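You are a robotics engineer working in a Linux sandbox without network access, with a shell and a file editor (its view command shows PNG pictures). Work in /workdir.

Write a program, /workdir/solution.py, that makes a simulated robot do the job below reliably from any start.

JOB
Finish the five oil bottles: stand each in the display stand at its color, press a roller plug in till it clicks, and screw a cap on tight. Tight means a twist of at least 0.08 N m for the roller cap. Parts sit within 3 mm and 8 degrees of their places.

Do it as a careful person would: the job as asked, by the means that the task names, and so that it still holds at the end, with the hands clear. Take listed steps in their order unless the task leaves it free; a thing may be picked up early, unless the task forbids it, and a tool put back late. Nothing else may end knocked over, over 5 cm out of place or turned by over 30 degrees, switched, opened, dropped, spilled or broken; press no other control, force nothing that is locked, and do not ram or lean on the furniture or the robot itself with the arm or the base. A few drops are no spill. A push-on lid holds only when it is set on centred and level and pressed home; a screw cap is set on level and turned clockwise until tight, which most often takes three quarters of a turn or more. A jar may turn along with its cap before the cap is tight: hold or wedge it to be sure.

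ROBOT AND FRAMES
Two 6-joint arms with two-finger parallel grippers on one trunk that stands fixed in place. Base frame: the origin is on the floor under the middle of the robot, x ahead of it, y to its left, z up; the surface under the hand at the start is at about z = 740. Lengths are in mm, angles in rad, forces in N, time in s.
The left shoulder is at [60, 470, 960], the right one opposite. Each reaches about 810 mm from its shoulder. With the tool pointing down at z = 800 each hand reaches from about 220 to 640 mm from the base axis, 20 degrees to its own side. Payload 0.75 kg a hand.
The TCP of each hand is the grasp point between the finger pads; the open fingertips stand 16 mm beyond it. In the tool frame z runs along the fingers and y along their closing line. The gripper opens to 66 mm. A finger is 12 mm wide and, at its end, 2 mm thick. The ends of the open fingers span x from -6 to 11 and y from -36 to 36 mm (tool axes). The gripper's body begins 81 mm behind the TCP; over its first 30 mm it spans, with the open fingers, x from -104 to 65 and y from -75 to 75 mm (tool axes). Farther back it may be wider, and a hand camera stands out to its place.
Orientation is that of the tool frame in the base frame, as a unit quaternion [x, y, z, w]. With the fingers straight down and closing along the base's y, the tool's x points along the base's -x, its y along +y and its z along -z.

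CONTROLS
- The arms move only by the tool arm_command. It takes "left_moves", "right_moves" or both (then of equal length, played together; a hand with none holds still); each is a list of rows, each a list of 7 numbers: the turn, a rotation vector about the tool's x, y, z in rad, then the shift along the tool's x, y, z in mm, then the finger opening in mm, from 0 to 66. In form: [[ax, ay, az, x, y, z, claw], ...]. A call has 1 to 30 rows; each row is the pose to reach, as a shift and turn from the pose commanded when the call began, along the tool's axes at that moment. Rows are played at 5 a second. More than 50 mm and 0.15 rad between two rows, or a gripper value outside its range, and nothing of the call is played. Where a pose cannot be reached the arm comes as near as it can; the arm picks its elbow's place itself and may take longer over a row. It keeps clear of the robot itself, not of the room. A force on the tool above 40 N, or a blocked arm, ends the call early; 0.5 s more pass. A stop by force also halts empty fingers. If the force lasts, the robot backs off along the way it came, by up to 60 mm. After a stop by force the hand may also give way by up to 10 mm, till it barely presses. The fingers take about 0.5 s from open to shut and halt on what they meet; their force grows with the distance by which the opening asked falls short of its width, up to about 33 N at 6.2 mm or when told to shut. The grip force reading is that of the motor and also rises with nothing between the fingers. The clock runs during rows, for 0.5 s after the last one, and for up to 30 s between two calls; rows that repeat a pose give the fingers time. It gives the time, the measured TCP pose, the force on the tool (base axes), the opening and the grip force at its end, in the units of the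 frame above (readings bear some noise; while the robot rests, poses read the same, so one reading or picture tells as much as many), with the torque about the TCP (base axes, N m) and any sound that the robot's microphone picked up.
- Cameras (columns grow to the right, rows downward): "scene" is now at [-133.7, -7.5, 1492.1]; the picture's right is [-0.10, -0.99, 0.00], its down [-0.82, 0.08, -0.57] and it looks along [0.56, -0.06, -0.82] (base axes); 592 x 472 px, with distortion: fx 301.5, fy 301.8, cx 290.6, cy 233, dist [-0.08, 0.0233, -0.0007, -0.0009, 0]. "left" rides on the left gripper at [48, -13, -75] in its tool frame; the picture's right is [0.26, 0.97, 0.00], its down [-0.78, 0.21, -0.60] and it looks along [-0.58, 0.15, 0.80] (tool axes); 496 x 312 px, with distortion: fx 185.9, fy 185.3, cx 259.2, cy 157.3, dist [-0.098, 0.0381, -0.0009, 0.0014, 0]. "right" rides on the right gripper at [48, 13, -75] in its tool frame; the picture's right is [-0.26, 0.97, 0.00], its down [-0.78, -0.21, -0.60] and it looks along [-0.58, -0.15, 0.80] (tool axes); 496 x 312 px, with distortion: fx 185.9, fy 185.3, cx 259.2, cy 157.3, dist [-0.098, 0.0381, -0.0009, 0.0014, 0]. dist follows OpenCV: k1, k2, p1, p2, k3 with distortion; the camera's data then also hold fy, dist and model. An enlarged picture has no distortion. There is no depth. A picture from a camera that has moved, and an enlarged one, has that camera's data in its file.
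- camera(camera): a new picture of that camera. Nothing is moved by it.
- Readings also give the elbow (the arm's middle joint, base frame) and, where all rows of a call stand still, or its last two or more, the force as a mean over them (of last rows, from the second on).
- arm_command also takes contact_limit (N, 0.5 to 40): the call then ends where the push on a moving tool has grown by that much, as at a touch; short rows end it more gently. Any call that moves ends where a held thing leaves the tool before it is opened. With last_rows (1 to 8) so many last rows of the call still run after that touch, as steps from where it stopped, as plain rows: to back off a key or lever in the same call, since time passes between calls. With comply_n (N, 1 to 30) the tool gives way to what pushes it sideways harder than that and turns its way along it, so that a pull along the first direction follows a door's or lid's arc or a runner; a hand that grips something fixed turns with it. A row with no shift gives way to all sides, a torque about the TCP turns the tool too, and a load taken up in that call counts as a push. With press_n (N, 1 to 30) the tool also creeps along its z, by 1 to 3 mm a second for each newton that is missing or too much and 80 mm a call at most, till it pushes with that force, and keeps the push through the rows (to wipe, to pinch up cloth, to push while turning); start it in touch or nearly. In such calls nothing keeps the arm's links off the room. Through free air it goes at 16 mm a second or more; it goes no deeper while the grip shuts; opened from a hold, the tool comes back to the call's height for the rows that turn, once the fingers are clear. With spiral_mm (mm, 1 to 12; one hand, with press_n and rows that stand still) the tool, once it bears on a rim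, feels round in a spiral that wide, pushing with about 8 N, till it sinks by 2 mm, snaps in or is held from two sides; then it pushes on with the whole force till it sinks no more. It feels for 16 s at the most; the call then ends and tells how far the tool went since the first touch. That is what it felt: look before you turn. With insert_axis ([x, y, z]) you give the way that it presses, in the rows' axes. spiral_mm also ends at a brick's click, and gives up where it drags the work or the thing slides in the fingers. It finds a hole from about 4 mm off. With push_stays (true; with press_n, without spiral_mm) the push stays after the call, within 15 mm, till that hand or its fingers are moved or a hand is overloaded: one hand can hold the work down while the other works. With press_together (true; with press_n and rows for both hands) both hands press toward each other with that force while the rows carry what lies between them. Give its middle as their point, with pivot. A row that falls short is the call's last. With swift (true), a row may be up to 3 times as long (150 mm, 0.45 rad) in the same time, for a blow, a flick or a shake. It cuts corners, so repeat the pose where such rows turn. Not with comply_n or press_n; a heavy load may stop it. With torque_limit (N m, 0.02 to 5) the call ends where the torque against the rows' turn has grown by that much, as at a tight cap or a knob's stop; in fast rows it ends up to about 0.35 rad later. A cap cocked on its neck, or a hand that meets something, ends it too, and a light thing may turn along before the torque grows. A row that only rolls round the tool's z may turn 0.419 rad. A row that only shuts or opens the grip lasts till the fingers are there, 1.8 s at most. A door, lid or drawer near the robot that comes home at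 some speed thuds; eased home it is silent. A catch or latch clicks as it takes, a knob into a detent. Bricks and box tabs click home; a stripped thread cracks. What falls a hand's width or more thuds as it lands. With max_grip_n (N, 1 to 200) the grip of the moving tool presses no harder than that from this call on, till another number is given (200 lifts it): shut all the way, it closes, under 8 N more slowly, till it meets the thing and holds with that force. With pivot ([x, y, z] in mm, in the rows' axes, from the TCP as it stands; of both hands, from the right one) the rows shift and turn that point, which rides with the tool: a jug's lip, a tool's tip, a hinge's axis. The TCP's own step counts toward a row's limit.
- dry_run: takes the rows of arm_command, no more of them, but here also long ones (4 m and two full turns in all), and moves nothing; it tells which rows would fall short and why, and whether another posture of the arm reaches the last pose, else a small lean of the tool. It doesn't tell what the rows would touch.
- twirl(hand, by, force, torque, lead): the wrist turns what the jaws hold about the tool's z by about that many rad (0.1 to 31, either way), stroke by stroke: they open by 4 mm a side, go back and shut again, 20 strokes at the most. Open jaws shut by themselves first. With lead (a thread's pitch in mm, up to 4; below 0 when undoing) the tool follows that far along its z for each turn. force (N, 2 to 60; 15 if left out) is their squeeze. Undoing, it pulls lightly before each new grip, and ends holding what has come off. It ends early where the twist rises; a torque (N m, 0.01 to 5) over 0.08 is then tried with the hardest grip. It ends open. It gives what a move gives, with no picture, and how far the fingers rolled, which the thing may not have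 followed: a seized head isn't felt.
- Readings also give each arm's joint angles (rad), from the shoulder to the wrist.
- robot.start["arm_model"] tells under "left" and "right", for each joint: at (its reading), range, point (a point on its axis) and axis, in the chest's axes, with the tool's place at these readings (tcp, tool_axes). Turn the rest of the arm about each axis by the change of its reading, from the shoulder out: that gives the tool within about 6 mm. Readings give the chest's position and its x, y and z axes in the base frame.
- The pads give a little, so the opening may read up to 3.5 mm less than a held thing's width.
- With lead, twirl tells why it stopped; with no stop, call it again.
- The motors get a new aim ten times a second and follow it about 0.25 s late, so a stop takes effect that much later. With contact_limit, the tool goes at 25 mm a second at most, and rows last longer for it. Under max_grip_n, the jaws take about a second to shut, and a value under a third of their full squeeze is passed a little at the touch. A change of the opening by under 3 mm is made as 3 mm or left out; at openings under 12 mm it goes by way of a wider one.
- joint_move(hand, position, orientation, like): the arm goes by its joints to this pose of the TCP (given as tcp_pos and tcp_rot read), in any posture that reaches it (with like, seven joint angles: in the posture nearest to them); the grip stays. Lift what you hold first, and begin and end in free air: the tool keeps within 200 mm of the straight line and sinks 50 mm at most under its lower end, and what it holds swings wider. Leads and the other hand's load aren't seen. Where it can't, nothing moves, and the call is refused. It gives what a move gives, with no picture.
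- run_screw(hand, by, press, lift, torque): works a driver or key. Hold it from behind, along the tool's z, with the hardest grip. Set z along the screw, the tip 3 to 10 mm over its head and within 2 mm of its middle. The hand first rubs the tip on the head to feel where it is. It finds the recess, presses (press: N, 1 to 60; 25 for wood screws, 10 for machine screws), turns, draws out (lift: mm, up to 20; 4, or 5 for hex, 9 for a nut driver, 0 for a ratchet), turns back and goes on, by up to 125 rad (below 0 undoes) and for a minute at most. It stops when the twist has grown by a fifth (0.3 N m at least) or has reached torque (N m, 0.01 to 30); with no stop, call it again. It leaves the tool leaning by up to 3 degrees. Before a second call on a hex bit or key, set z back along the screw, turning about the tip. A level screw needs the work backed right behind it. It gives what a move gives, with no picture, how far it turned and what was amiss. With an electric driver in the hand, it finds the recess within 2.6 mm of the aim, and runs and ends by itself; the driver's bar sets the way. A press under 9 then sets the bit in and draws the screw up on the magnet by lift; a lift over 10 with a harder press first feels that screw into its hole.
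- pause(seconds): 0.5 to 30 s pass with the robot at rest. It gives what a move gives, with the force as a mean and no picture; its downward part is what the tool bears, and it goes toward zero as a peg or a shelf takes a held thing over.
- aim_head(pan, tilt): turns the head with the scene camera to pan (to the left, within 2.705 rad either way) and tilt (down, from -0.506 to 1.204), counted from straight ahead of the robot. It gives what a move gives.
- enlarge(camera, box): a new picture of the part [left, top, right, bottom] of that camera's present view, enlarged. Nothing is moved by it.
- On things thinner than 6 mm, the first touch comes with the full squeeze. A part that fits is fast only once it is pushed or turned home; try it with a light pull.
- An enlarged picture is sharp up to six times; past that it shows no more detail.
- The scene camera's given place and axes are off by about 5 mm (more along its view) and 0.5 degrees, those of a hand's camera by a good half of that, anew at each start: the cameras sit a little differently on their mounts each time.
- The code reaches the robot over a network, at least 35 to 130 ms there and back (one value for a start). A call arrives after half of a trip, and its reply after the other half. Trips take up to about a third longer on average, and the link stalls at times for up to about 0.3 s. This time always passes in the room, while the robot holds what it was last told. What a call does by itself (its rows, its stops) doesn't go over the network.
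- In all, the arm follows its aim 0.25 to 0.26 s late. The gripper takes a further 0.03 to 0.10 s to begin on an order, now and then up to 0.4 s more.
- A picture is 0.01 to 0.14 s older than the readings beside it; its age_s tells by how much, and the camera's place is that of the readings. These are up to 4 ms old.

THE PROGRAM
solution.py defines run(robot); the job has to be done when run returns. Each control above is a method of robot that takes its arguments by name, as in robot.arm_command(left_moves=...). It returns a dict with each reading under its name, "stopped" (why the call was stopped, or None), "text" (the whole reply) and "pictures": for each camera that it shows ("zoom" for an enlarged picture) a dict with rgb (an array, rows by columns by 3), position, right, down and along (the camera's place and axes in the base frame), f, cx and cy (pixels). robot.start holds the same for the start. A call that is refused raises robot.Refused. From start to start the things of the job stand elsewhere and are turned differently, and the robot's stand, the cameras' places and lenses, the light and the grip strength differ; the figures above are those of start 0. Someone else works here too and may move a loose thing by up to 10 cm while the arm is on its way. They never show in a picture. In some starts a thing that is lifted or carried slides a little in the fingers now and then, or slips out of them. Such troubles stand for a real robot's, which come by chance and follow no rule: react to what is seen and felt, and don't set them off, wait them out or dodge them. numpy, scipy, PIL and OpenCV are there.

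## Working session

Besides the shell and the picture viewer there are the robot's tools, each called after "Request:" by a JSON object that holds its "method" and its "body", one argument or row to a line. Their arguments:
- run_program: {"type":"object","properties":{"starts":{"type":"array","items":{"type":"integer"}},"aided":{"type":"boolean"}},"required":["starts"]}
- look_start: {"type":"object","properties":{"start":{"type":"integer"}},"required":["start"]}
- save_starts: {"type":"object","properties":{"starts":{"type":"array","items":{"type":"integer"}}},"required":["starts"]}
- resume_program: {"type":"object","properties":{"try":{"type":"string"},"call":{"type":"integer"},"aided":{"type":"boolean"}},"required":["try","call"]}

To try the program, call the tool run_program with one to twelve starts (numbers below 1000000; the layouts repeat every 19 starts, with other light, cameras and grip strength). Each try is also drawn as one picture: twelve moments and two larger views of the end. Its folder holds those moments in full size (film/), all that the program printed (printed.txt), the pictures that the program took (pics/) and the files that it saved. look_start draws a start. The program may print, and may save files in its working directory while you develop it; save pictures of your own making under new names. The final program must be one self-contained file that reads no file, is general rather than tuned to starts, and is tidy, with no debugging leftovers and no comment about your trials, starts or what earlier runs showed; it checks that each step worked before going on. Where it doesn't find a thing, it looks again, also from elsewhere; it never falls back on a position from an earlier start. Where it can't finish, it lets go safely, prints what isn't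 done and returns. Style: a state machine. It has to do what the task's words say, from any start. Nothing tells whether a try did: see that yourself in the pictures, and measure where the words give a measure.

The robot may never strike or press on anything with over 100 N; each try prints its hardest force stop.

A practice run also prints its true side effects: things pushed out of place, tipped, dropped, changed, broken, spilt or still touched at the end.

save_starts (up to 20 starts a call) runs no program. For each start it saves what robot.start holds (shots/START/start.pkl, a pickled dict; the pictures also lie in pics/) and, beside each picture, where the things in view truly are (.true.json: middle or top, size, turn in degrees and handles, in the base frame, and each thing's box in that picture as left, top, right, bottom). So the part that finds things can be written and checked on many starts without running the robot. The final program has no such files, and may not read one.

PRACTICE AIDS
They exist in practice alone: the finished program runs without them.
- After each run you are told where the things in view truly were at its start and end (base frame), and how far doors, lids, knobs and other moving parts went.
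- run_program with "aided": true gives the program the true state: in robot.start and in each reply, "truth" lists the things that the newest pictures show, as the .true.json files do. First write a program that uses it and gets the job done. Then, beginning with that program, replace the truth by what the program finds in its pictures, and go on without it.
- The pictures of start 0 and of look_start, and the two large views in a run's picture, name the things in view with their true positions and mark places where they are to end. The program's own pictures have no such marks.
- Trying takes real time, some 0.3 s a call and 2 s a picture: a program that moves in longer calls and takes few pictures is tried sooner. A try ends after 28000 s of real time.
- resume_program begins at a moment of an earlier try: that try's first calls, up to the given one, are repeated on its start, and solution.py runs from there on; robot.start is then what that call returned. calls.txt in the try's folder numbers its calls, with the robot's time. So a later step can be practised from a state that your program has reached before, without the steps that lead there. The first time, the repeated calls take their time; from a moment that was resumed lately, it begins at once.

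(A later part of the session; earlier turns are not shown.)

Request:
{"method": "run_program", "body": {
  "starts": [67,68,69,70,71,72,73,74,75,58,61,64],
  "aided": true
}}

```text
start 67: the program ran to its end; ended at 1810 s after 752 calls; force stops 0; side effects: none; picture: runs/034_start67/film.png
truly, at the start (base frame, mm): lavender blend bottle middle [367.0, 121.0, 787.0], turned 0.0 degrees; mint blend bottle middle [317.0, 354.0, 750.0], turned 176.0 degrees; rose blend bottle middle [258.0, 19.0, 750.0], turned 91.0 degrees; lemon blend bottle middle [327.0, 253.0, 783.0], turned -9.0 degrees; juniper blend bottle middle [303.0, 215.0, 783.0], turned 100.0 degrees; roller plug middle [328.0, -30.0, 756.0], turned -87.0 degrees; roller cap middle [397.0, -195.0, 759.0], turned -14.0 degrees; roller plug middle [324.0, -76.0, 756.0], turned 146.0 degrees; roller cap middle [402.0, -248.0, 759.0], turned -9.0 degrees; roller plug middle [301.0, -190.0, 756.0], turned 158.0 degrees; roller cap middle [415.0, -304.0, 759.0], turned 95.0 degrees; roller plug middle [352.0, -235.0, 765.0], turned 0.0 degrees; roller cap middle [574.0, -179.0, 759.0], turned -179.0 degrees; roller plug middle [352.0, -280.0, 765.0], turned 0.0 degrees; roller cap middle [552.0, -255.0, 759.0], turned -92.0 degrees; bottling board middle [437.0, -10.0, 752.0], turned -90.0 degrees
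truly, at the end (base frame, mm): lavender blend bottle middle [488.0, 83.0, 791.0], turned -46.0 degrees; mint blend bottle middle [487.0, 36.0, 791.0], turned -3.0 degrees; rose blend bottle middle [488.0, -12.0, 791.0], turned -152.0 degrees; lemon blend bottle middle [487.0, -59.0, 791.0], turned 155.0 degrees; juniper blend bottle middle [487.0, -106.0, 791.0], turned -46.0 degrees; roller cap middle [487.0, -59.0, 829.0], turned -16.0 degrees; roller cap middle [488.0, -12.0, 829.0], turned 51.0 degrees; roller cap middle [487.0, 36.0, 829.0], turned 5.0 degrees; roller cap middle [487.0, -106.0, 829.0], turned 58.0 degrees; roller cap middle [488.0, 83.0, 829.0], turned 54.0 degrees
All five bottles stand at their colours, plugged and capped.

start 68: the program ran to its end; ended at 1887 s after 763 calls; force stops 0; side effects: none; picture: runs/034_start68/film.png
truly, at the start (base frame, mm): lavender blend bottle middle [306.0, 99.0, 750.0], turned -92.0 degrees; mint blend bottle middle [418.0, 294.0, 774.0], turned -15.0 degrees; rose blend bottle middle [356.0, 6.0, 783.0], turned 145.0 degrees; lemon blend bottle middle [372.0, 195.0, 783.0], turned -65.0 degrees; juniper blend bottle middle [417.0, 119.0, 787.0], turned 36.0 degrees; roller plug middle [315.0, -157.0, 747.0], turned 135.0 degrees; roller cap middle [464.0, -195.0, 759.0], turned 38.0 degrees; roller plug middle [362.0, -219.0, 756.0], turned 127.0 degrees; roller cap middle [487.0, -285.0, 765.0], turned 0.0 degrees; roller plug middle [402.0, -240.0, 765.0], turned 0.0 degrees; roller cap middle [487.0, -335.0, 765.0], turned 0.0 degrees; roller plug middle [370.0, -260.0, 756.0], turned -82.0 degrees; roller cap middle [557.0, -235.0, 765.0], turned 0.0 degrees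; roller plug middle [349.0, -302.0, 756.0], turned 177.0 degrees; roller cap middle [604.0, -286.0, 759.0], turned 97.0 degrees; bottling board middle [487.0, -60.0, 752.0], turned -90.0 degrees
truly, at the end (base frame, mm): lavender blend bottle middle [529.0, 36.0, 791.0], turned 92.0 degrees; mint blend bottle middle [528.0, -12.0, 791.0], turned -69.0 degrees; rose blend bottle middle [528.0, -58.0, 791.0], turned 118.0 degrees; lemon blend bottle middle [527.0, -106.0, 791.0], turned 93.0 degrees; juniper blend bottle middle [526.0, -153.0, 791.0], turned -9.0 degrees; roller cap middle [527.0, -106.0, 829.0], turned -11.0 degrees; roller cap middle [528.0, -58.0, 829.0], turned -97.0 degrees; roller cap middle [528.0, -12.0, 829.0], turned -160.0 degrees; roller cap middle [529.0, 36.0, 829.0], turned -76.0 degrees; roller cap middle [526.0, -153.0, 829.0], turned 25.0 degrees
insert: the bottle would not go in
All five bottles stand at their colours, plugged and capped.

start 69: the program ran to its end; ended at 1955 s after 808 calls; force stops 1, the hardest at 40 N; side effects: none; picture: runs/034_start69/film.png
truly, at the start (base frame, mm): lavender blend bottle middle [386.0, -65.0, 783.0], turned -128.0 degrees; mint blend bottle middle [372.0, 199.0, 750.0], turned 179.0 degrees; rose blend bottle middle [384.0, -106.0, 783.0], turned 21.0 degrees; lemon blend bottle middle [371.0, 121.0, 783.0], turned 63.0 degrees; juniper blend bottle middle [451.0, -11.0, 783.0], turned 175.0 degrees; roller plug middle [369.0, -216.0, 756.0], turned 14.0 degrees; roller cap middle [500.0, -313.0, 759.0], turned 36.0 degrees; roller plug middle [324.0, -299.0, 747.0], turned -126.0 degrees; roller cap middle [510.0, -378.0, 759.0], turned 100.0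 degrees; roller plug middle [425.0, -318.0, 756.0], turned -8.0 degrees; roller cap middle [495.0, -420.0, 759.0], turned -27.0 degrees; roller plug middle [430.0, -380.0, 756.0], turned 146.0 degrees; roller cap middle [596.0, -311.0, 759.0], turned 55.0 degrees; roller plug middle [431.0, -412.0, 756.0], turned -136.0 degrees; roller cap middle [599.0, -374.0, 759.0], turned -66.0 degrees; bottling board middle [487.0, -160.0, 752.0], turned -90.0 degrees
truly, at the end (base frame, mm): lavender blend bottle middle [532.0, -71.0, 791.0], turned 83.0 degrees; mint blend bottle middle [530.0, -118.0, 791.0], turned -83.0 degrees; rose blend bottle middle [529.0, -165.0, 791.0], turned 32.0 degrees; lemon blend bottle middle [527.0, -212.0, 791.0], turned 65.0 degrees; juniper blend bottle middle [525.0, -259.0, 791.0], turned -155.0 degrees; roller plug middle [530.0, -118.0, 830.0], turned 42.0 degrees; roller cap middle [532.0, -71.0, 829.0], turned 26.0 degrees; roller plug middle [532.0, -71.0, 830.0], turned 173.0 degrees; roller cap middle [529.0, -165.0, 829.0], turned 28.0 degrees; roller cap middle [530.0, -118.0, 829.0], turned -3.0 degrees; roller cap middle [525.0, -259.0, 829.0], turned 118.0 degrees; roller cap middle [527.0, -212.0, 829.0], turned 164.0 degrees
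press_home: the right arm stopped in row 3 (right hand): the force on the tool passed its limit at 40 N (the readings are from after the stop); the commanded pose is now the measured one
All five bottles stand at their colours, plugged and capped.

start 70: the program ran to its end; ended at 1802 s after 698 calls; force stops 0; side effects: none; picture: runs/034_start70/film.png
truly, at the start (base frame, mm): lavender blend bottle middle [367.0, 121.0, 787.0], turned 0.0 degrees; mint blend bottle middle [376.0, 344.0, 750.0], turned -180.0 degrees; rose blend bottle middle [393.0, 29.0, 783.0], turned -92.0 degrees; lemon blend bottle middle [314.0, 249.0, 783.0], turned 108.0 degrees; juniper blend bottle middle [283.0, 152.0, 774.0], turned 17.0 degrees; roller plug middle [384.0, -102.0, 756.0], turned 46.0 degrees; roller cap middle [437.0, -185.0, 765.0], turned 0.0 degrees; roller plug middle [409.0, -137.0, 756.0], turned 109.0 degrees; roller cap middle [437.0, -235.0, 765.0], turned 0.0 degrees; roller plug middle [403.0, -195.0, 756.0], turned -15.0 degrees; roller cap middle [437.0, -285.0, 765.0], turned 0.0 degrees; roller plug middle [352.0, -235.0, 765.0], turned 0.0 degrees; roller cap middle [540.0, -182.0, 759.0], turned -172.0 degrees; roller plug middle [385.0, -352.0, 747.0], turned -87.0 degrees; roller cap middle [633.0, -312.0, 750.0], turned 144.0 degrees; display stand middle [482.0, -10.0, 763.0], turned -90.0 degrees
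truly, at the end (base frame, mm): lavender blend bottle middle [491.0, 80.0, 791.0], turned 46.0 degrees; mint blend bottle middle [490.0, 33.0, 791.0], turned -82.0 degrees; rose blend bottle middle [490.0, -14.0, 791.0], turned -156.0 degrees; lemon blend bottle middle [489.0, -62.0, 791.0], turned -59.0 degrees; juniper blend bottle middle [488.0, -109.0, 791.0], turned -102.0 degrees; roller cap middle [490.0, 33.0, 829.0], turned -78.0 degrees; roller cap middle [490.0, -14.0, 829.0], turned -34.0 degrees; roller cap middle [489.0, -62.0, 829.0], turned -79.0 degrees; roller cap middle [491.0, 80.0, 829.0], turned -11.0 degrees; roller cap middle [488.0, -109.0, 829.0], turned 43.0 degrees
All five bottles stand at their colours, plugged and capped.

start 71: the program ran to its end; ended at 1783 s after 748 calls; force stops 0; side effects: none; picture: runs/034_start71/film.png
truly, at the start (base frame, mm): lavender blend bottle middle [423.0, 75.0, 783.0], turned 24.0 degrees; mint blend bottle middle [480.0, 251.0, 783.0], turned -81.0 degrees; rose blend bottle middle [420.0, -27.0, 783.0], turned -114.0 degrees; lemon blend bottle middle [383.0, 151.0, 774.0], turned 166.0 degrees; juniper blend bottle middle [424.0, 112.0, 783.0], turned 104.0 degrees; roller plug middle [463.0, -99.0, 756.0], turned -51.0 degrees; roller cap middle [537.0, -235.0, 765.0], turned 0.0 degrees; roller plug middle [372.0, -156.0, 747.0], turned 112.0 degrees; roller cap middle [498.0, -283.0, 759.0], turned 132.0 degrees; roller plug middle [409.0, -237.0, 756.0], turned 67.0 degrees; roller cap middle [525.0, -414.0, 750.0], turned -157.0 degrees; roller plug middle [403.0, -269.0, 756.0], turned 1.0 degrees; roller cap middle [607.0, -235.0, 765.0], turned 0.0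 degrees; roller plug middle [359.0, -339.0, 747.0], turned -168.0 degrees; roller cap middle [599.0, -274.0, 759.0], turned 50.0 degrees; bottling board middle [537.0, -60.0, 752.0], turned -90.0 degrees
truly, at the end (base frame, mm): lavender blend bottle middle [574.0, 37.0, 791.0], turned -20.0 degrees; mint blend bottle middle [574.0, -10.0, 791.0], turned 34.0 degrees; rose blend bottle middle [573.0, -57.0, 791.0], turned -123.0 degrees; lemon blend bottle middle [573.0, -104.0, 791.0], turned 66.0 degrees; juniper blend bottle middle [572.0, -151.0, 791.0], turned -38.0 degrees; roller plug middle [572.0, -151.0, 830.0], turned 98.0 degrees; roller cap middle [574.0, -10.0, 829.0], turned -132.0 degrees; roller plug middle [573.0, -104.0, 830.0], turned 89.0 degrees; roller cap middle [573.0, -104.0, 829.0], turned 30.0 degrees; roller cap middle [574.0, 37.0, 829.0], turned 16.0 degrees; roller cap middle [573.0, -57.0, 829.0], turned -131.0 degrees; roller cap middle [572.0, -151.0, 829.0], turned 18.0 degrees
All five bottles stand at their colours, plugged and capped.

start 72: the program ran to its end; ended at 1861 s after 778 calls; force stops 0; side effects: none; picture: runs/034_start72/film.png
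truly, at the start (base frame, mm): lavender blend bottle middle [212.0, 99.0, 750.0], turned -89.0 degrees; mint blend bottle middle [293.0, 289.0, 774.0], turned -57.0 degrees; rose blend bottle middle [235.0, 41.0, 774.0], turned -175.0 degrees; lemon blend bottle middle [212.0, 192.0, 750.0], turned 94.0 degrees; juniper blend bottle middle [317.0, 119.0, 787.0], turned 36.0 degrees; roller cap middle [360.0, -205.0, 759.0], turned 23.0 degrees; roller plug middle [264.0, -206.0, 756.0], turned 144.0 degrees; roller cap middle [387.0, -285.0, 765.0], turned 0.0 degrees; roller plug middle [302.0, -240.0, 765.0], turned 0.0 degrees; roller cap middle [405.0, -346.0, 759.0], turned -31.0 degrees; roller plug middle [302.0, -285.0, 765.0], turned 0.0 degrees; roller cap middle [497.0, -177.0, 759.0], turned 86.0 degrees; roller plug middle [344.0, -324.0, 756.0], turned -2.0 degrees; roller cap middle [452.0, -266.0, 759.0], turned -175.0 degrees; display stand middle [432.0, -60.0, 763.0], turned -90.0 degrees; bottling board middle [387.0, -60.0, 752.0], turned -90.0 degrees
truly, at the end (base frame, mm): lavender blend bottle middle [439.0, 36.0, 791.0], turned 124.0 degrees; mint blend bottle middle [439.0, -11.0, 791.0], turned -96.0 degrees; rose blend bottle middle [438.0, -58.0, 791.0], turned -78.0 degrees; lemon blend bottle middle [437.0, -105.0, 791.0], turned -150.0 degrees; juniper blend bottle middle [436.0, -152.0, 791.0], turned -95.0 degrees; roller cap middle [439.0, 36.0, 829.0], turned 46.0 degrees; roller cap middle [439.0, -11.0, 829.0], turned -159.0 degrees; roller cap middle [438.0, -58.0, 829.0], turned 39.0 degrees; roller cap middle [437.0, -105.0, 829.0], turned 41.0 degrees; roller cap middle [436.0, -152.0, 829.0], turned 46.0 degrees
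All five bottles stand at their colours, plugged and capped.

start 73: the program ran to its end; ended at 1833 s after 734 calls; force stops 0; side effects: none; picture: runs/034_start73/film.png
truly, at the start (base frame, mm): lavender blend bottle middle [302.0, 24.0, 750.0], turned 89.0 degrees; mint blend bottle middle [411.0, 272.0, 774.0], turned -17.0 degrees; rose blend bottle middle [356.0, -26.0, 783.0], turned -113.0 degrees; lemon blend bottle middle [305.0, 200.0, 750.0], turned 86.0 degrees; juniper blend bottle middle [359.0, 87.0, 783.0], turned 61.0 degrees; roller plug middle [466.0, -168.0, 756.0], turned -79.0 degrees; roller cap middle [487.0, -235.0, 765.0], turned 0.0 degrees; roller plug middle [402.0, -195.0, 765.0], turned 0.0 degrees; roller cap middle [487.0, -285.0, 765.0], turned 0.0 degrees; roller plug middle [306.0, -213.0, 747.0], turned -92.0 degrees; roller cap middle [487.0, -335.0, 765.0], turned 0.0 degrees; roller plug middle [307.0, -304.0, 747.0], turned 1.0 degrees; roller cap middle [575.0, -213.0, 759.0], turned -121.0 degrees; roller plug middle [393.0, -393.0, 747.0], turned 167.0 degrees; roller cap middle [552.0, -315.0, 759.0], turned 74.0 degrees; bottling board middle [487.0, -60.0, 752.0], turned -90.0 degrees
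truly, at the end (base frame, mm): lavender blend bottle middle [527.0, 30.0, 791.0], turned -112.0 degrees; mint blend bottle middle [526.0, -17.0, 791.0], turned -109.0 degrees; rose blend bottle middle [525.0, -65.0, 791.0], turned -125.0 degrees; lemon blend bottle middle [525.0, -112.0, 791.0], turned -62.0 degrees; juniper blend bottle middle [524.0, -159.0, 791.0], turned -133.0 degrees; roller cap middle [526.0, -17.0, 829.0], turned 177.0 degrees; roller cap middle [527.0, 30.0, 829.0], turned 48.0 degrees; roller cap middle [525.0, -65.0, 829.0], turned -123.0 degrees; roller cap middle [524.0, -159.0, 829.0], turned -15.0 degrees; roller cap middle [525.0, -112.0, 829.0], turned 14.0 degrees
All five bottles stand at their colours, plugged and capped.

start 74: the program ran to its end; ended at 2094 s after 815 calls; force stops 0; side effects: none; picture: runs/034_start74/film.png
truly, at the start (base frame, mm): lavender blend bottle middle [251.0, 77.0, 750.0], turned 85.0 degrees; mint blend bottle middle [260.0, 182.0, 750.0], turned -90.0 degrees; rose blend bottle middle [419.0, 46.0, 783.0], turned 29.0 degrees; lemon blend bottle middle [310.0, 144.0, 783.0], turned -97.0 degrees; juniper blend bottle middle [367.0, 119.0, 787.0], turned 36.0 degrees; roller plug middle [384.0, -99.0, 756.0], turned 86.0 degrees; roller cap middle [456.0, -213.0, 759.0], turned -62.0 degrees; roller plug middle [381.0, -165.0, 756.0], turned -125.0 degrees; roller cap middle [452.0, -284.0, 759.0], turned 122.0 degrees; roller plug middle [305.0, -252.0, 756.0], turned 111.0 degrees; roller cap middle [437.0, -335.0, 765.0], turned 0.0 degrees; roller plug middle [384.0, -284.0, 756.0], turned -59.0 degrees; roller cap middle [515.0, -226.0, 759.0], turned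 144.0 degrees; roller plug middle [404.0, -389.0, 747.0], turned 97.0 degrees; roller cap middle [606.0, -312.0, 750.0], turned -14.0 degrees; bottling board middle [437.0, -60.0, 752.0], turned -90.0 degrees
truly, at the end (base frame, mm): lavender blend bottle middle [480.0, 36.0, 791.0], turned -135.0 degrees; mint blend bottle middle [481.0, -12.0, 791.0], turned -60.0 degrees; rose blend bottle middle [481.0, -59.0, 791.0], turned -113.0 degrees; lemon blend bottle middle [480.0, -105.0, 791.0], turned 119.0 degrees; juniper blend bottle middle [481.0, -153.0, 791.0], turned -60.0 degrees; roller cap middle [481.0, -59.0, 829.0], turned -13.0 degrees; roller cap middle [480.0, 36.0, 829.0], turned 9.0 degrees; roller cap middle [481.0, -12.0, 829.0], turned 6.0 degrees; roller cap middle [480.0, -105.0, 829.0], turned 27.0 degrees; roller cap middle [481.0, -153.0, 829.0], turned -166.0 degrees
carry: the bottle slipped out of the fingers
recover: the bottle slipped out of the fingers
recover: the bottle slipped out of the fingers
recover: the bottle slipped out of the fingers
recover: the bottle slipped out of the fingers
recover: the bottle slipped out of the fingers
recover: the right arm stopped in row 12 (right hand): the held thing left the tool; the commanded pose is now the measured one
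All five bottles stand at their colours, plugged and capped.

start 75: the program ran to its end; ended at 1916 s after 768 calls; force stops 0; side effects: none; picture: runs/034_start75/film.png
truly, at the start (base frame, mm): lavender blend bottle middle [516.0, 106.0, 783.0], turned 108.0 degrees; mint blend bottle middle [499.0, 268.0, 783.0], turned 102.0 degrees; rose blend bottle middle [417.0, 61.0, 783.0], turned -53.0 degrees; lemon blend bottle middle [467.0, 217.0, 787.0], turned 27.0 degrees; juniper blend bottle middle [370.0, 144.0, 774.0], turned 70.0 degrees; roller plug middle [442.0, -45.0, 756.0], turned 103.0 degrees; roller cap middle [537.0, -185.0, 765.0], turned 0.0 degrees; roller plug middle [490.0, -112.0, 756.0], turned 171.0 degrees; roller cap middle [563.0, -227.0, 759.0], turned 88.0 degrees; roller plug middle [403.0, -167.0, 756.0], turned -34.0 degrees; roller cap middle [537.0, -285.0, 765.0], turned 0.0 degrees; roller plug middle [401.0, -232.0, 756.0], turned -168.0 degrees; roller cap middle [672.0, -190.0, 759.0], turned -28.0 degrees; roller plug middle [366.0, -255.0, 747.0], turned -82.0 degrees; roller cap middle [663.0, -252.0, 759.0], turned -6.0 degrees; bottling board middle [537.0, -10.0, 752.0], turned -90.0 degrees
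truly, at the end (base frame, mm): lavender blend bottle middle [578.0, 83.0, 791.0], turned -15.0 degrees; mint blend bottle middle [578.0, 37.0, 791.0], turned -72.0 degrees; rose blend bottle middle [577.0, -10.0, 791.0], turned -85.0 degrees; lemon blend bottle middle [576.0, -57.0, 791.0], turned 8.0 degrees; juniper blend bottle middle [575.0, -105.0, 791.0], turned -23.0 degrees; roller plug middle [575.0, -105.0, 830.0], turned 73.0 degrees; roller cap middle [577.0, -10.0, 829.0], turned 15.0 degrees; roller cap middle [575.0, -105.0, 829.0], turned 46.0 degrees; roller cap middle [578.0, 37.0, 829.0], turned -173.0 degrees; roller cap middle [576.0, -57.0, 829.0], turned 39.0 degrees; roller cap middle [578.0, 83.0, 829.0], turned 45.0 degrees
All five bottles stand at their colours, plugged and capped.

start 58: the program ran to its end; ended at 1864 s after 749 calls; force stops 0; side effects: none; picture: runs/034_start58/film.png
truly, at the start (base frame, mm): lavender blend bottle middle [308.0, 154.0, 783.0], turned 16.0 degrees; mint blend bottle middle [405.0, 263.0, 783.0], turned 121.0 degrees; rose blend bottle middle [380.0, 6.0, 783.0], turned -163.0 degrees; lemon blend bottle middle [331.0, 240.0, 783.0], turned -94.0 degrees; juniper blend bottle middle [410.0, 189.0, 783.0], turned 103.0 degrees; roller plug middle [370.0, -64.0, 756.0], turned -65.0 degrees; roller cap middle [426.0, -158.0, 759.0], turned -6.0 degrees; roller plug middle [397.0, -116.0, 756.0], turned -97.0 degrees; roller cap middle [437.0, -235.0, 765.0], turned 0.0 degrees; roller plug middle [327.0, -191.0, 756.0], turned -21.0 degrees; roller cap middle [437.0, -285.0, 765.0], turned 0.0 degrees; roller plug middle [406.0, -210.0, 756.0], turned 88.0 degrees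; roller cap middle [529.0, -192.0, 759.0], turned -27.0 degrees; roller plug middle [352.0, -345.0, 747.0], turned -125.0 degrees; roller cap middle [594.0, -251.0, 750.0], turned 88.0 degrees; display stand middle [482.0, -10.0, 763.0], turned -90.0 degrees
truly, at the end (base frame, mm): lavender blend bottle middle [488.0, 82.0, 791.0], turned -86.0 degrees; mint blend bottle middle [487.0, 36.0, 791.0], turned 160.0 degrees; rose blend bottle middle [487.0, -12.0, 791.0], turned 25.0 degrees; lemon blend bottle middle [487.0, -59.0, 791.0], turned 93.0 degrees; juniper blend bottle middle [486.0, -106.0, 791.0], turned 165.0 degrees; roller cap middle [487.0, -59.0, 829.0], turned -19.0 degrees; roller cap middle [487.0, -12.0, 829.0], turned -46.0 degrees; roller plug middle [486.0, -106.0, 830.0], turned 86.0 degrees; roller cap middle [487.0, 36.0, 829.0], turned -20.0 degrees; roller cap middle [488.0, 82.0, 829.0], turned 56.0 degrees; roller cap middle [486.0, -106.0, 829.0], turned 24.0 degrees
All five bottles stand at their colours, plugged and capped.

start 61: the program ran to its end; ended at 3271 s after 1151 calls; force stops 0; side effects: none; picture: runs/034_start61/film.png
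truly, at the start (base frame, mm): lavender blend bottle middle [228.0, 36.0, 783.0], turned -177.0 degrees; mint blend bottle middle [253.0, 245.0, 750.0], turned -179.0 degrees; rose blend bottle middle [235.0, -29.0, 783.0], turned -35.0 degrees; lemon blend bottle middle [312.0, 117.0, 783.0], turned 106.0 degrees; juniper blend bottle middle [200.0, 100.0, 783.0], turned 15.0 degrees; roller plug middle [224.0, -180.0, 756.0], turned -18.0 degrees; roller cap middle [337.0, -285.0, 765.0], turned 0.0 degrees; roller plug middle [313.0, -239.0, 756.0], turned 88.0 degrees; roller cap middle [337.0, -335.0, 765.0], turned 0.0 degrees; roller plug middle [252.0, -290.0, 765.0], turned 0.0 degrees; roller cap middle [337.0, -385.0, 765.0], turned 0.0 degrees; roller plug middle [287.0, -367.0, 756.0], turned -146.0 degrees; roller cap middle [450.0, -250.0, 759.0], turned 155.0 degrees; roller plug middle [242.0, -462.0, 747.0], turned 8.0 degrees; roller cap middle [494.0, -333.0, 751.0], turned 86.0 degrees; display stand middle [382.0, -110.0, 763.0], turned -90.0 degrees
truly, at the end (base frame, mm): lavender blend bottle middle [389.0, -18.0, 791.0], turned 33.0 degrees; mint blend bottle middle [389.0, -65.0, 791.0], turned 35.0 degrees; rose blend bottle middle [390.0, -112.0, 791.0], turned 135.0 degrees; lemon blend bottle middle [390.0, -159.0, 791.0], turned 103.0 degrees; juniper blend bottle middle [328.0, -144.0, 759.0], turned 12.0 degrees; roller plug middle [224.0, -180.0, 756.0], turned -18.0 degrees; roller cap middle [337.0, -285.0, 765.0], turned 0.0 degrees; roller plug middle [314.0, -239.0, 756.0], turned 88.0 degrees; roller cap middle [337.0, -335.0, 765.0], turned 0.0 degrees; roller plug middle [252.0, -290.0, 765.0], turned 0.0 degrees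; roller cap middle [337.0, -385.0, 765.0], turned 0.0 degrees; roller plug middle [287.0, -367.0, 756.0], turned -146.0 degrees; roller cap middle [450.0, -250.0, 759.0], turned 155.0 degrees; roller plug middle [242.0, -462.0, 747.0], turned 8.0 degrees; roller cap middle [494.0, -333.0, 751.0], turned 86.0 degrees
insert: the bottle would not go in
insert: the bottle would not go in
grasp: the fingers missed the bottle
grasp: the fingers missed the bottle
grasp: the fingers missed the bottle
grasp: the fingers missed the bottle
grasp: the fingers missed the bottle
grasp: the fingers missed the bottle
no bottle within reach is left for place 1
grasp: the fingers missed the plug
grasp: the fingers missed the plug
grasp: the fingers missed the plug
grasp: the fingers missed the plug
grasp: the fingers missed the plug
grasp: the fingers missed the plug
grasp: the fingers missed the plug
grasp: the fingers missed the plug
grasp: the fingers missed the plug
grasp: the fingers missed the plug
grasp: the fingers missed the plug
grasp: the fingers missed the plug
grasp: the fingers missed the plug
grasp: the fingers missed the plug
grasp: the fingers missed the plug
grasp: the fingers missed the plug
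grasp: the fingers missed the plug
grasp: the fingers missed the plug
grasp: the fingers missed the plug
grasp: the fingers missed the plug
grasp: the fingers missed the plug
grasp: the fingers missed the plug
Not done: place 1 has no bottle; place 2 has no plug; place 3 has no plug; place 4 has no plug; place 5 has no plug

start 64: the program ran to its end; ended at 1933 s after 772 calls; force stops 1, the hardest at 40 N; side effects: none; picture: runs/034_start64/film.png
truly, at the start (base frame, mm): lavender blend bottle middle [329.0, 29.0, 783.0], turned -143.0 degrees; mint blend bottle middle [332.0, 206.0, 783.0], turned 156.0 degrees; rose blend bottle middle [308.0, -59.0, 783.0], turned -33.0 degrees; lemon blend bottle middle [259.0, 116.0, 750.0], turned 90.0 degrees; juniper blend bottle middle [367.0, 69.0, 787.0], turned 36.0 degrees; roller plug middle [311.0, -150.0, 756.0], turned -94.0 degrees; roller cap middle [406.0, -235.0, 759.0], turned 23.0 degrees; roller plug middle [308.0, -253.0, 756.0], turned -151.0 degrees; roller cap middle [390.0, -361.0, 759.0], turned 12.0 degrees; roller plug middle [352.0, -290.0, 765.0], turned 0.0 degrees; roller cap middle [391.0, -409.0, 759.0], turned -151.0 degrees; roller plug middle [329.0, -393.0, 756.0], turned -5.0 degrees; roller cap middle [472.0, -285.0, 759.0], turned 112.0 degrees; roller plug middle [349.0, -445.0, 747.0], turned 174.0 degrees; roller cap middle [468.0, -338.0, 759.0], turned -53.0 degrees; bottling board middle [437.0, -110.0, 752.0], turned -90.0 degrees
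truly, at the end (base frame, mm): lavender blend bottle middle [486.0, -19.0, 791.0], turned -179.0 degrees; mint blend bottle middle [483.0, -66.0, 791.0], turned 120.0 degrees; rose blend bottle middle [482.0, -113.0, 791.0], turned -43.0 degrees; lemon blend bottle middle [479.0, -160.0, 791.0], turned 5.0 degrees; juniper blend bottle middle [477.0, -207.0, 791.0], turned -44.0 degrees; roller cap middle [486.0, -19.0, 829.0], turned 25.0 degrees; roller cap middle [482.0, -113.0, 829.0], turned 17.0 degrees; roller cap middle [479.0, -160.0, 829.0], turned 120.0 degrees; roller cap middle [477.0, -207.0, 829.0], turned 117.0 degrees; roller cap middle [483.0, -66.0, 829.0], turned -16.0 degrees
press_home: the right arm stopped in row 4 (right hand): the force on the tool passed its limit at 40 N (the readings are from after the stop); the commanded pose is now the measured one
All five bottles stand at their colours, plugged and capped.
```

```bash
cd /workdir && wc -l src/*.py && cat src/70_job.py
```

```text
  111 src/10_base.py
   67 src/20_kin.py
  130 src/30_view.py
  178 src/40_board.py
  139 src/45_things.py
  178 src/47_find.py
  139 src/48_world.py
  332 src/50_arm.py
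  130 src/60_plan.py
  376 src/70_job.py
 1780 total


# ------------------------------------------------------- the state machine

class Job:
    """Each state is a method that does one step, checks it and returns the next state."""

    TRIES = 14              # moves for one part of one place
    SETBACKS = 30
    PRESSES = (3, 6, 9, 12, 15, 18, 21)
    PITCH = 3.0
    WEDGE_STROKES = 3

    def __init__(self, robot):
        self.robot, self.head = robot, Head(robot)
        self.arms = [Arm(robot, "left"), Arm(robot, "right")]
        self.world = self.bench = self.planner = self.move = self.place = self.goal = self.way = None
        self.searches = self.setbacks = self.reviews = 0

    def run(self):
        state = self.prepare
        while state:
            try:
                state = state()
            except (Trouble, self.robot.Refused) as trouble:
                print(f"{state.__name__}: {trouble}")
                self.setbacks += 1
                state = self.recover if self.world and self.setbacks < self.SETBACKS else self.finish

    # ---- getting to know the bench

    def prepare(self):
        for arm in self.arms:
            arm.park()
        self.bench = self.head.find_bench()
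        if not self.bench:
            raise Trouble("the board with the stand is not to be seen")
        self.world = World(self.bench, patch_colours(self.head.picture(self.bench.holes()[2], 280), self.bench))
        self.planner = Planner(self.world, self.arms)
        return self.calibrate

    def calibrate(self):
        """Let each hand see the board from several postures."""
        for arm in self.arms:
            self.use(arm)
            side = arm.kin.sense
            for x, y, z, heading, lean, roll in CALIBRATION_POSES:
                rotation = facing(side * heading * DEG, lean * DEG) @ turn(2, side * roll * DEG)
                arm.travel(arm.reachable(self.bench.board @ pose(rotation, [x, side * y, z])), 40)
                arm.locate(self.bench)
        return self.survey

    def survey(self):
        """Look over the whole table with the head's camera."""
        self.use(None)
        self.head.follow(self.bench)
        for spot in apply(self.bench.board, grid((-130, 90), (345, 115, -115, -345), [10])):
            self.world.observe(self.head.picture(spot, 290), spot)
        return self.choose

    def search(self):
        """Look with the hands, first where the head cannot see."""
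        side = 1 if NEEDS[self.place.stage] is BOTTLE else -1
        for spot in apply(self.bench.board, grid((-150, -10, 130), side * np.array([210, 350, 70, -70, -210, -350]), [0])):
            arm = self.use(min(self.arms, key=lambda arm: norm(spot - arm.kin.shoulder)))
            stand_off = [max(spot[0], ROBOT_PLATE.high[0] + 70), spot[1] - 50 * arm.kin.sense, 0]
            arm.travel(arm.reachable(pose(facing(arm.kin.sense * np.pi / 2, 0), stand_off)), WIDE_OPEN)
            self.look(spot)
            if self.world.suited(self.place):
                break
        return self.choose

    # ---- fetching a part

    def choose(self):
        """Decide what comes next: all bottles, then all plugs, then all caps."""
        places = [place for place in self.world.places if place.stage < TIGHT and place.tries[NEEDS[place.stage]] < self.TRIES]
        if not places:
            return self.review
        part = NEEDS[min(place.stage for place in places)]
        places = sorted((place for place in places if NEEDS[place.stage] is part), key=self.planner.remoteness, reverse=True)
        self.place = places[0]
        if self.place.stage in (PLUG_SET, CAP_SET):
            self.place.tries[part] += 1
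            return self.press_home if part is PLUG else self.screw
        pairs = [(thing, place) for place in places[:5 if part is BOTTLE else 1] for thing in self.world.suited(place)]
        self.move = self.planner.move(pairs, self.arm) if pairs else None
        if self.move and self.move.cost < TOO_COSTLY:
            self.place, self.searches = self.move.place, 0
            self.place.tries[part] += 1
            return self.approach
        self.searches += 1
        if self.searches > 2:
            print(f"no {part.name} within reach is left for place {self.place.index + 1}")
            self.place.tries[part], self.searches = self.TRIES, 0
            return self.choose
        return self.survey if self.searches == 1 else self.search

    def approach(self):
        """Look at the part from close above: it may have been moved."""
        thing, arm = self.move.thing, self.use(self.move.take.arm)
        above = arm.raised(self.move.take.frame)
        back = above[:3, 2] / above[2, 2] * (above - self.move.take.frame)[2, 3] * [1, 1, 0]
        arm.travel(arm.reachable(shifted(above, back / max(norm(back) / 90, 1))), WIDE_OPEN)
        self.look(thing.centre)
        if thing not in self.world.loose:
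            self.world.observe(arm.picture(thing.centre, 260), thing.centre)
            return self.choose
        for end in (1, -1):
            if thing.shape is CAP and thing.heading < 0.25:
                aside = thing.centre + 70 * end * thing.axis * np.sign(thing.axis @ (arm.kin.shoulder - thing.centre))
                arm.travel(arm.reachable(pose(facing(bearing(end * (thing.centre - aside)), 0), aside)))
                self.look(thing.centre)
        if thing not in self.world.suited(self.place):
            return self.choose
        self.move = self.planner.move([(thing, self.place)], arm)
        return self.grasp if self.move.take.arm is arm and self.move.cost < TOO_COSTLY else self.choose

    def grasp(self):
        arm, thing, (_, _, frame, opening) = self.arm, self.move.thing, self.move.take
        grip = inv(thing.frame) @ frame
        arm.travel(shifted(frame, 42 * UP), opening + 6)
        arm.locate(self.bench)
        if self.world.measure(arm.picture(thing.centre, thing.shape.length + 35), thing) < 0.42:
            self.world.doubt(thing)
            return self.approach
        frame = thing.frame @ grip
        arm.line(shifted(frame, 14 * UP), 50, opening)
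        arm.settle(shifted(frame, 14 * UP), 1.5)
        arm.line(frame, 25)
        arm.settle(frame, 1.0, 2)
        arm.squeeze = LIGHT_SQUEEZE if abs(grip[2, 1]) > 0.7 else FULL_SQUEEZE
        arm.play([], 0)
        if not thing.shape.width - 3.5 < arm.opening < opening - 1.5:
            self.world.doubt(thing)
            raise Trouble(f"the fingers missed the {thing.shape.name}")
        self.world.loose.remove(thing)
        arm.load = Thing(thing.shape, between_pads(inv(arm.tool) @ thing.frame))
        arm.rise()
        return self.carry

    def carry(self):
        """See how the part sits in the fingers and bring it over its goal."""
        arm, part = self.arm, self.arm.load.shape
        self.goal = self.move.shelf or self.world.seated(self.place, part)
        self.check_load(measure=self.goal.upright)
        self.goal, self.way = self.planner.put(arm, [self.goal])
        if self.way.cost > TOO_COSTLY:
            raise Trouble(f"the {part.name} sits badly in the fingers")
        if self.move.shelf:
            return self.shelve
        arm.travel(shifted(self.way.frame, (part.rim - part.seat + 12) * UP))
        return self.insert

    def shelve(self):
        """Lay the part on a free spot, where it can be gripped anew."""
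        self.set_down()
        return self.choose

    def insert(self):
        """Line the part up with its seat by sight and lower it; where it lands on the rim, try a little aside."""
        arm, part = self.arm, self.arm.load.shape
        depth = part.rim - part.seat
        for aside in INSERT_OFFSETS:
            self.check_load(measure=True)
            frame = self.fitted(self.seat() + turn(2, bearing(arm.tool[:3, 2])) @ aside)
            over, entered = shifted(frame, (depth + 5) * UP), shifted(frame, (depth - 8) * (part is BOTTLE) * UP)
            arm.line(over, 20)
            arm.settle(over, 1.2, 2)
            if (arm.tool - over)[2, 3] > 6:
                break
            arm.line(entered, 15)
            if (arm.tool - entered)[2, 3] < 5.5 and (part is not PLUG or self.press_in(frame[2, 3] + 1.6)):
                if part is BOTTLE:
                    arm.line(shifted(arm.tool, (frame - arm.tool)[2, 3] * UP), 20)
                self.release()
                return self.check
            arm.line(shifted(over, 7 * UP), 30)
        raise Trouble(f"the {part.name} would not go in")

    # ---- finishing a part

    def check(self):
        self.inspect(self.place)
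        return self.choose

    def press_home(self):
        """Grip a plug that has not clicked and press harder. One that sits flush and does not yield was home already."""
        place, frame = self.place, self.come_to(PLUG, [0])[0]
        self.arm.settle(frame, 1.2, 2)
        self.arm.play([], 0)
        place.clicked = self.arm.press(self.PRESSES[1:] + (24, 27, 30)) or (place.gap < 1.5 and place.tries[PLUG] > 2)
        self.release()
        return self.check

    def screw(self):
        """Run the cap down its thread stroke by stroke, pressing so that the bottle stays still."""
        if self.place.gap > 0.9:
            arc = self.come_to(CAP, range(3, 23))
            self.strokes(arc, arc, -6 * UP, spare=0)
            return self.check
        return self.tighten

    def tighten(self):
        """Cant the bottle so that it wedges in its hole, where it holds about twice the twist needed, and turn until it slips."""
        place, arc = self.place, self.come_to(CAP, range(3, 6))
        aside = arc[len(arc) // 2][:3, 1] * self.arm.kin.sense
        hinge = np.cross(UP, aside) * DEG
        foot, head = self.world.bottle(place).at(np.array([BOTTLE.rim / 2, CAPPED.length - 7]))
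        cants = [about(foot, tilt(7 * share * hinge)) @ about(head, tilt(5 * share * hinge)) for share in np.linspace(0, 1, 5)]
        path = [cant @ arc[0] for cant in cants] + [cants[-1] @ frame for frame in arc] + [cant @ arc[-1] for cant in cants[::-1]]
        self.strokes(arc, path, -11 * UP + 2 * aside, spare=0.8)
        before = place.gap
        self.inspect(place)
        if place.stage == CAP_SET and (place.gap < 0.15 or before - 0.08 < place.gap < 0.6):
            place.stage = TIGHT
        return self.choose

    # ---- ending

    def review(self):
        """Look at every place once more."""
        before = [place.stage for place in self.world.places]
        for place in self.world.places:
            self.inspect(place)
        self.reviews += 1
        return self.finish if before == [place.stage for place in self.world.places] or self.reviews > 2 else self.choose

    def recover(self):
        """Get the hand free, putting down what it still holds, and look again."""
        arm = self.arm
        if arm.holds():
            arm.rise()
            self.goal, self.way = self.planner.put(arm, self.planner.shelves(arm.load.shape))
            self.set_down()
        arm.load = None
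        arm.rise(min(max(arm.claw, arm.opening + 8), WIDE_OPEN))
        self.use(None)
        self.head.follow(self.bench)
        if self.place:
            self.inspect(self.place)
        return self.survey

    def finish(self):
        for arm in self.arms:
            try:
                if arm.holds():
                    arm.line(shifted(arm.tool, -self.bench.above_floor(arm.load_points()).min() * UP), 20)
                    arm.load = None
                    arm.rise(arm.opening + 10)
                arm.park()
            except (Trouble, self.robot.Refused) as trouble:
                print(f"finish: {trouble}")
        left = [f"place {place.index + 1} {LEFT_TO_DO[place.stage]}" for place in self.world.places
                if place.stage < TIGHT] if self.world else ["nothing was begun"]
        print("Not done: " + "; ".join(left) if left else "All five bottles stand at their colours, plugged and capped.")

    # ---- steps that the states share

    def use(self, arm):
        """Only one arm at a time is over the table."""
        for other in self.arms:
            if other is not arm:
                other.park()
        self.arm = arm or self.arm
        return arm

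    def look(self, spot):
        self.arm.locate(self.bench)
        self.world.observe(self.arm.picture(spot, 170), spot)

    def inspect(self, place):
        """Look at a place from the front and note how far it has got."""
        hole = self.bench.holes()[place.index]
        arm = self.use(min(self.arms, key=lambda arm: norm(hole - arm.kin.shoulder) - 200 * (arm is self.arm)))
        heading = np.clip(bearing(hole - arm.kin.shoulder), -25 * DEG, 25 * DEG)
        arm.travel(arm.reachable(pose(facing(heading, 30 * DEG), hole - 40 * turn(2, heading)[:, 0])), WIDE_OPEN)
        if not arm.locate(self.bench):
            raise Trouble("the stand is not where it was")
        self.world.examine(arm.picture(hole + 52 * UP, 85), place)

    def check_load(self, measure):
        arm, load = self.arm, self.arm.load
        if arm.opening < load.shape.width - 4.5:
            raise Trouble(f"the {load.shape.name} slipped out of the fingers")
        if measure:
            view = arm.picture(apply(arm.tool, load.centre), load.shape.length + 14)
            frame, fit = refine(view, self.bench, load.shape, arm.tool @ load.frame, (0.7, 1 + load.shape.length / 25, 1.5, 0.6, 1.5, 0.01))
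            if fit.share < 0.4:
                raise Trouble(f"the {load.shape.name} does not sit in the fingers as expected")
            load.frame = inv(arm.tool) @ frame

    def seat(self):
        """Where the held part's lower end belongs, as this hand sees it."""
        arm, part = self.arm, self.arm.load.shape
        arm.locate(self.bench)
        if part is BOTTLE:
            return self.bench.holes()[self.place.index]
        bottle = self.world.bottle(self.place)
        view = arm.picture_past_load(bottle.at(part.rim - 14), 50)
        bottle.frame, fit = refine(view, self.bench, bottle.shape, bottle.frame, (0.5, 0.5, 1.2, 1.2, 0.8, 0.01))
        if fit.share < 0.38:
            raise Trouble("the bottle is not where it was")
        return bottle.at(part.seat)

    def press_in(self, ceiling):
        """Press the held plug; whether it has at least gone into the neck."""
        self.place.clicked = self.arm.press(self.PRESSES, ceiling)
        return self.place.clicked or self.arm.tool[2, 3] < ceiling

    def fitted(self, seat):
        """The tool pose nearest to the present one in which the held part stands upright on a point."""
        held = self.arm.tool @ self.arm.load.frame
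        return shifted(about(held[:3, 3], tilt(np.cross(held[:3, 2], UP))) @ self.arm.tool, seat - held[:3, 3])

    def set_down(self):
        self.arm.travel(shifted(self.way.frame, 12 * UP))
        self.check_load(measure=False)
        self.arm.line(shifted(self.way.frame, -0.5 * UP), 20)
        self.release()
        self.move.thing.frame = self.goal.frame
        self.world.loose.append(self.move.thing)

    def release(self):
        self.arm.load = None
        self.arm.rise(self.way.opening)

    def topmost(self, part):
        """The plug or cap on the present place's bottle, half way to its home."""
        bottle = self.world.bottle(self.place)
        return Thing(part, pose(None, bottle.at(bottle.shape.length - part.length + self.place.gap / 2)))

    def come_to(self, part, steps):
        """Bring the open fingers round the topmost part; gives the tool poses that go clockwise round it from there."""
        before = self.topmost(part)
        self.way, angle = self.planner.sweep(before, steps, self.arm)
        if self.way.cost > TOO_COSTLY:
            raise Trouble(f"no hand can get at the {part.name}")
        arm = self.use(self.way.arm)
        arm.squeeze = FULL_SQUEEZE
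        arm.travel(shifted(self.way.frame, 25 * UP), self.way.opening)
        arm.locate(self.bench)
        after, grip = self.topmost(part), inv(before.frame) @ self.way.frame
        arm.line(after.frame @ grip, 30)
        return [after.frame @ pose(turn(2, -step)) @ grip for step in np.linspace(0, angle, int(angle / 0.12) + 3)]

    def strokes(self, arc, path, force, spare):
        """Turn the cap along a path, going back along the arc with open fingers, as often as its gap calls for."""
        arm = self.arm
        gain = (len(arc) - 1) * norm(to_twist(inv(arc[0]) @ arc[1])[:3]) - 0.12
        for stroke in range(int((max(self.place.gap, 0) / self.PITCH * 2 * np.pi + spare) / gain) + 1):
            if stroke:
                arm.follow(arc[::-1], self.way.opening)
            arm.settle(arc[0], 1.5, 2)
            arm.twist(path, force)
            if arm.opening < CAP.width - 4.5:
                raise Trouble("the fingers lost the cap")
        self.release()


CALIBRATION_POSES = ((-70, -120, 180, 0, 0, 0), (-70, -120, 150, 0, 0, 70), (-60, -100, 150, 0, 0, -70), (-80, -60, 150, 20, 20, 0),
                     (-90, -60, 150, 70, 25, 0), (-100, -200, 140, 60, 15, 0), (-60, -40, 130, 40, 35, 0))
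INSERT_OFFSETS = np.array([(0, 0, 0), (0, 0, 0), (1.3, 0, 0), (-1.3, 0, 0), (0, 1.3, 0), (0, -1.3, 0), (2.5, 0, 0), (-2.5, 0, 0)])


def between_pads(frame):
    """A thing's pose in the tool frame once the pads have shut on its sides and centred it."""
    if abs(frame[1, 2]) > 0.7:
        return frame
    axis, across = unit(frame[:3, 2] * [1, 0, 1]), np.array([0.0, 1.0, 0.0])
    return pose(np.c_[np.cross(across, axis), across, axis], frame[:3, 3] * [1, 0, 1])


def run(robot):
    Job(robot).run()
```

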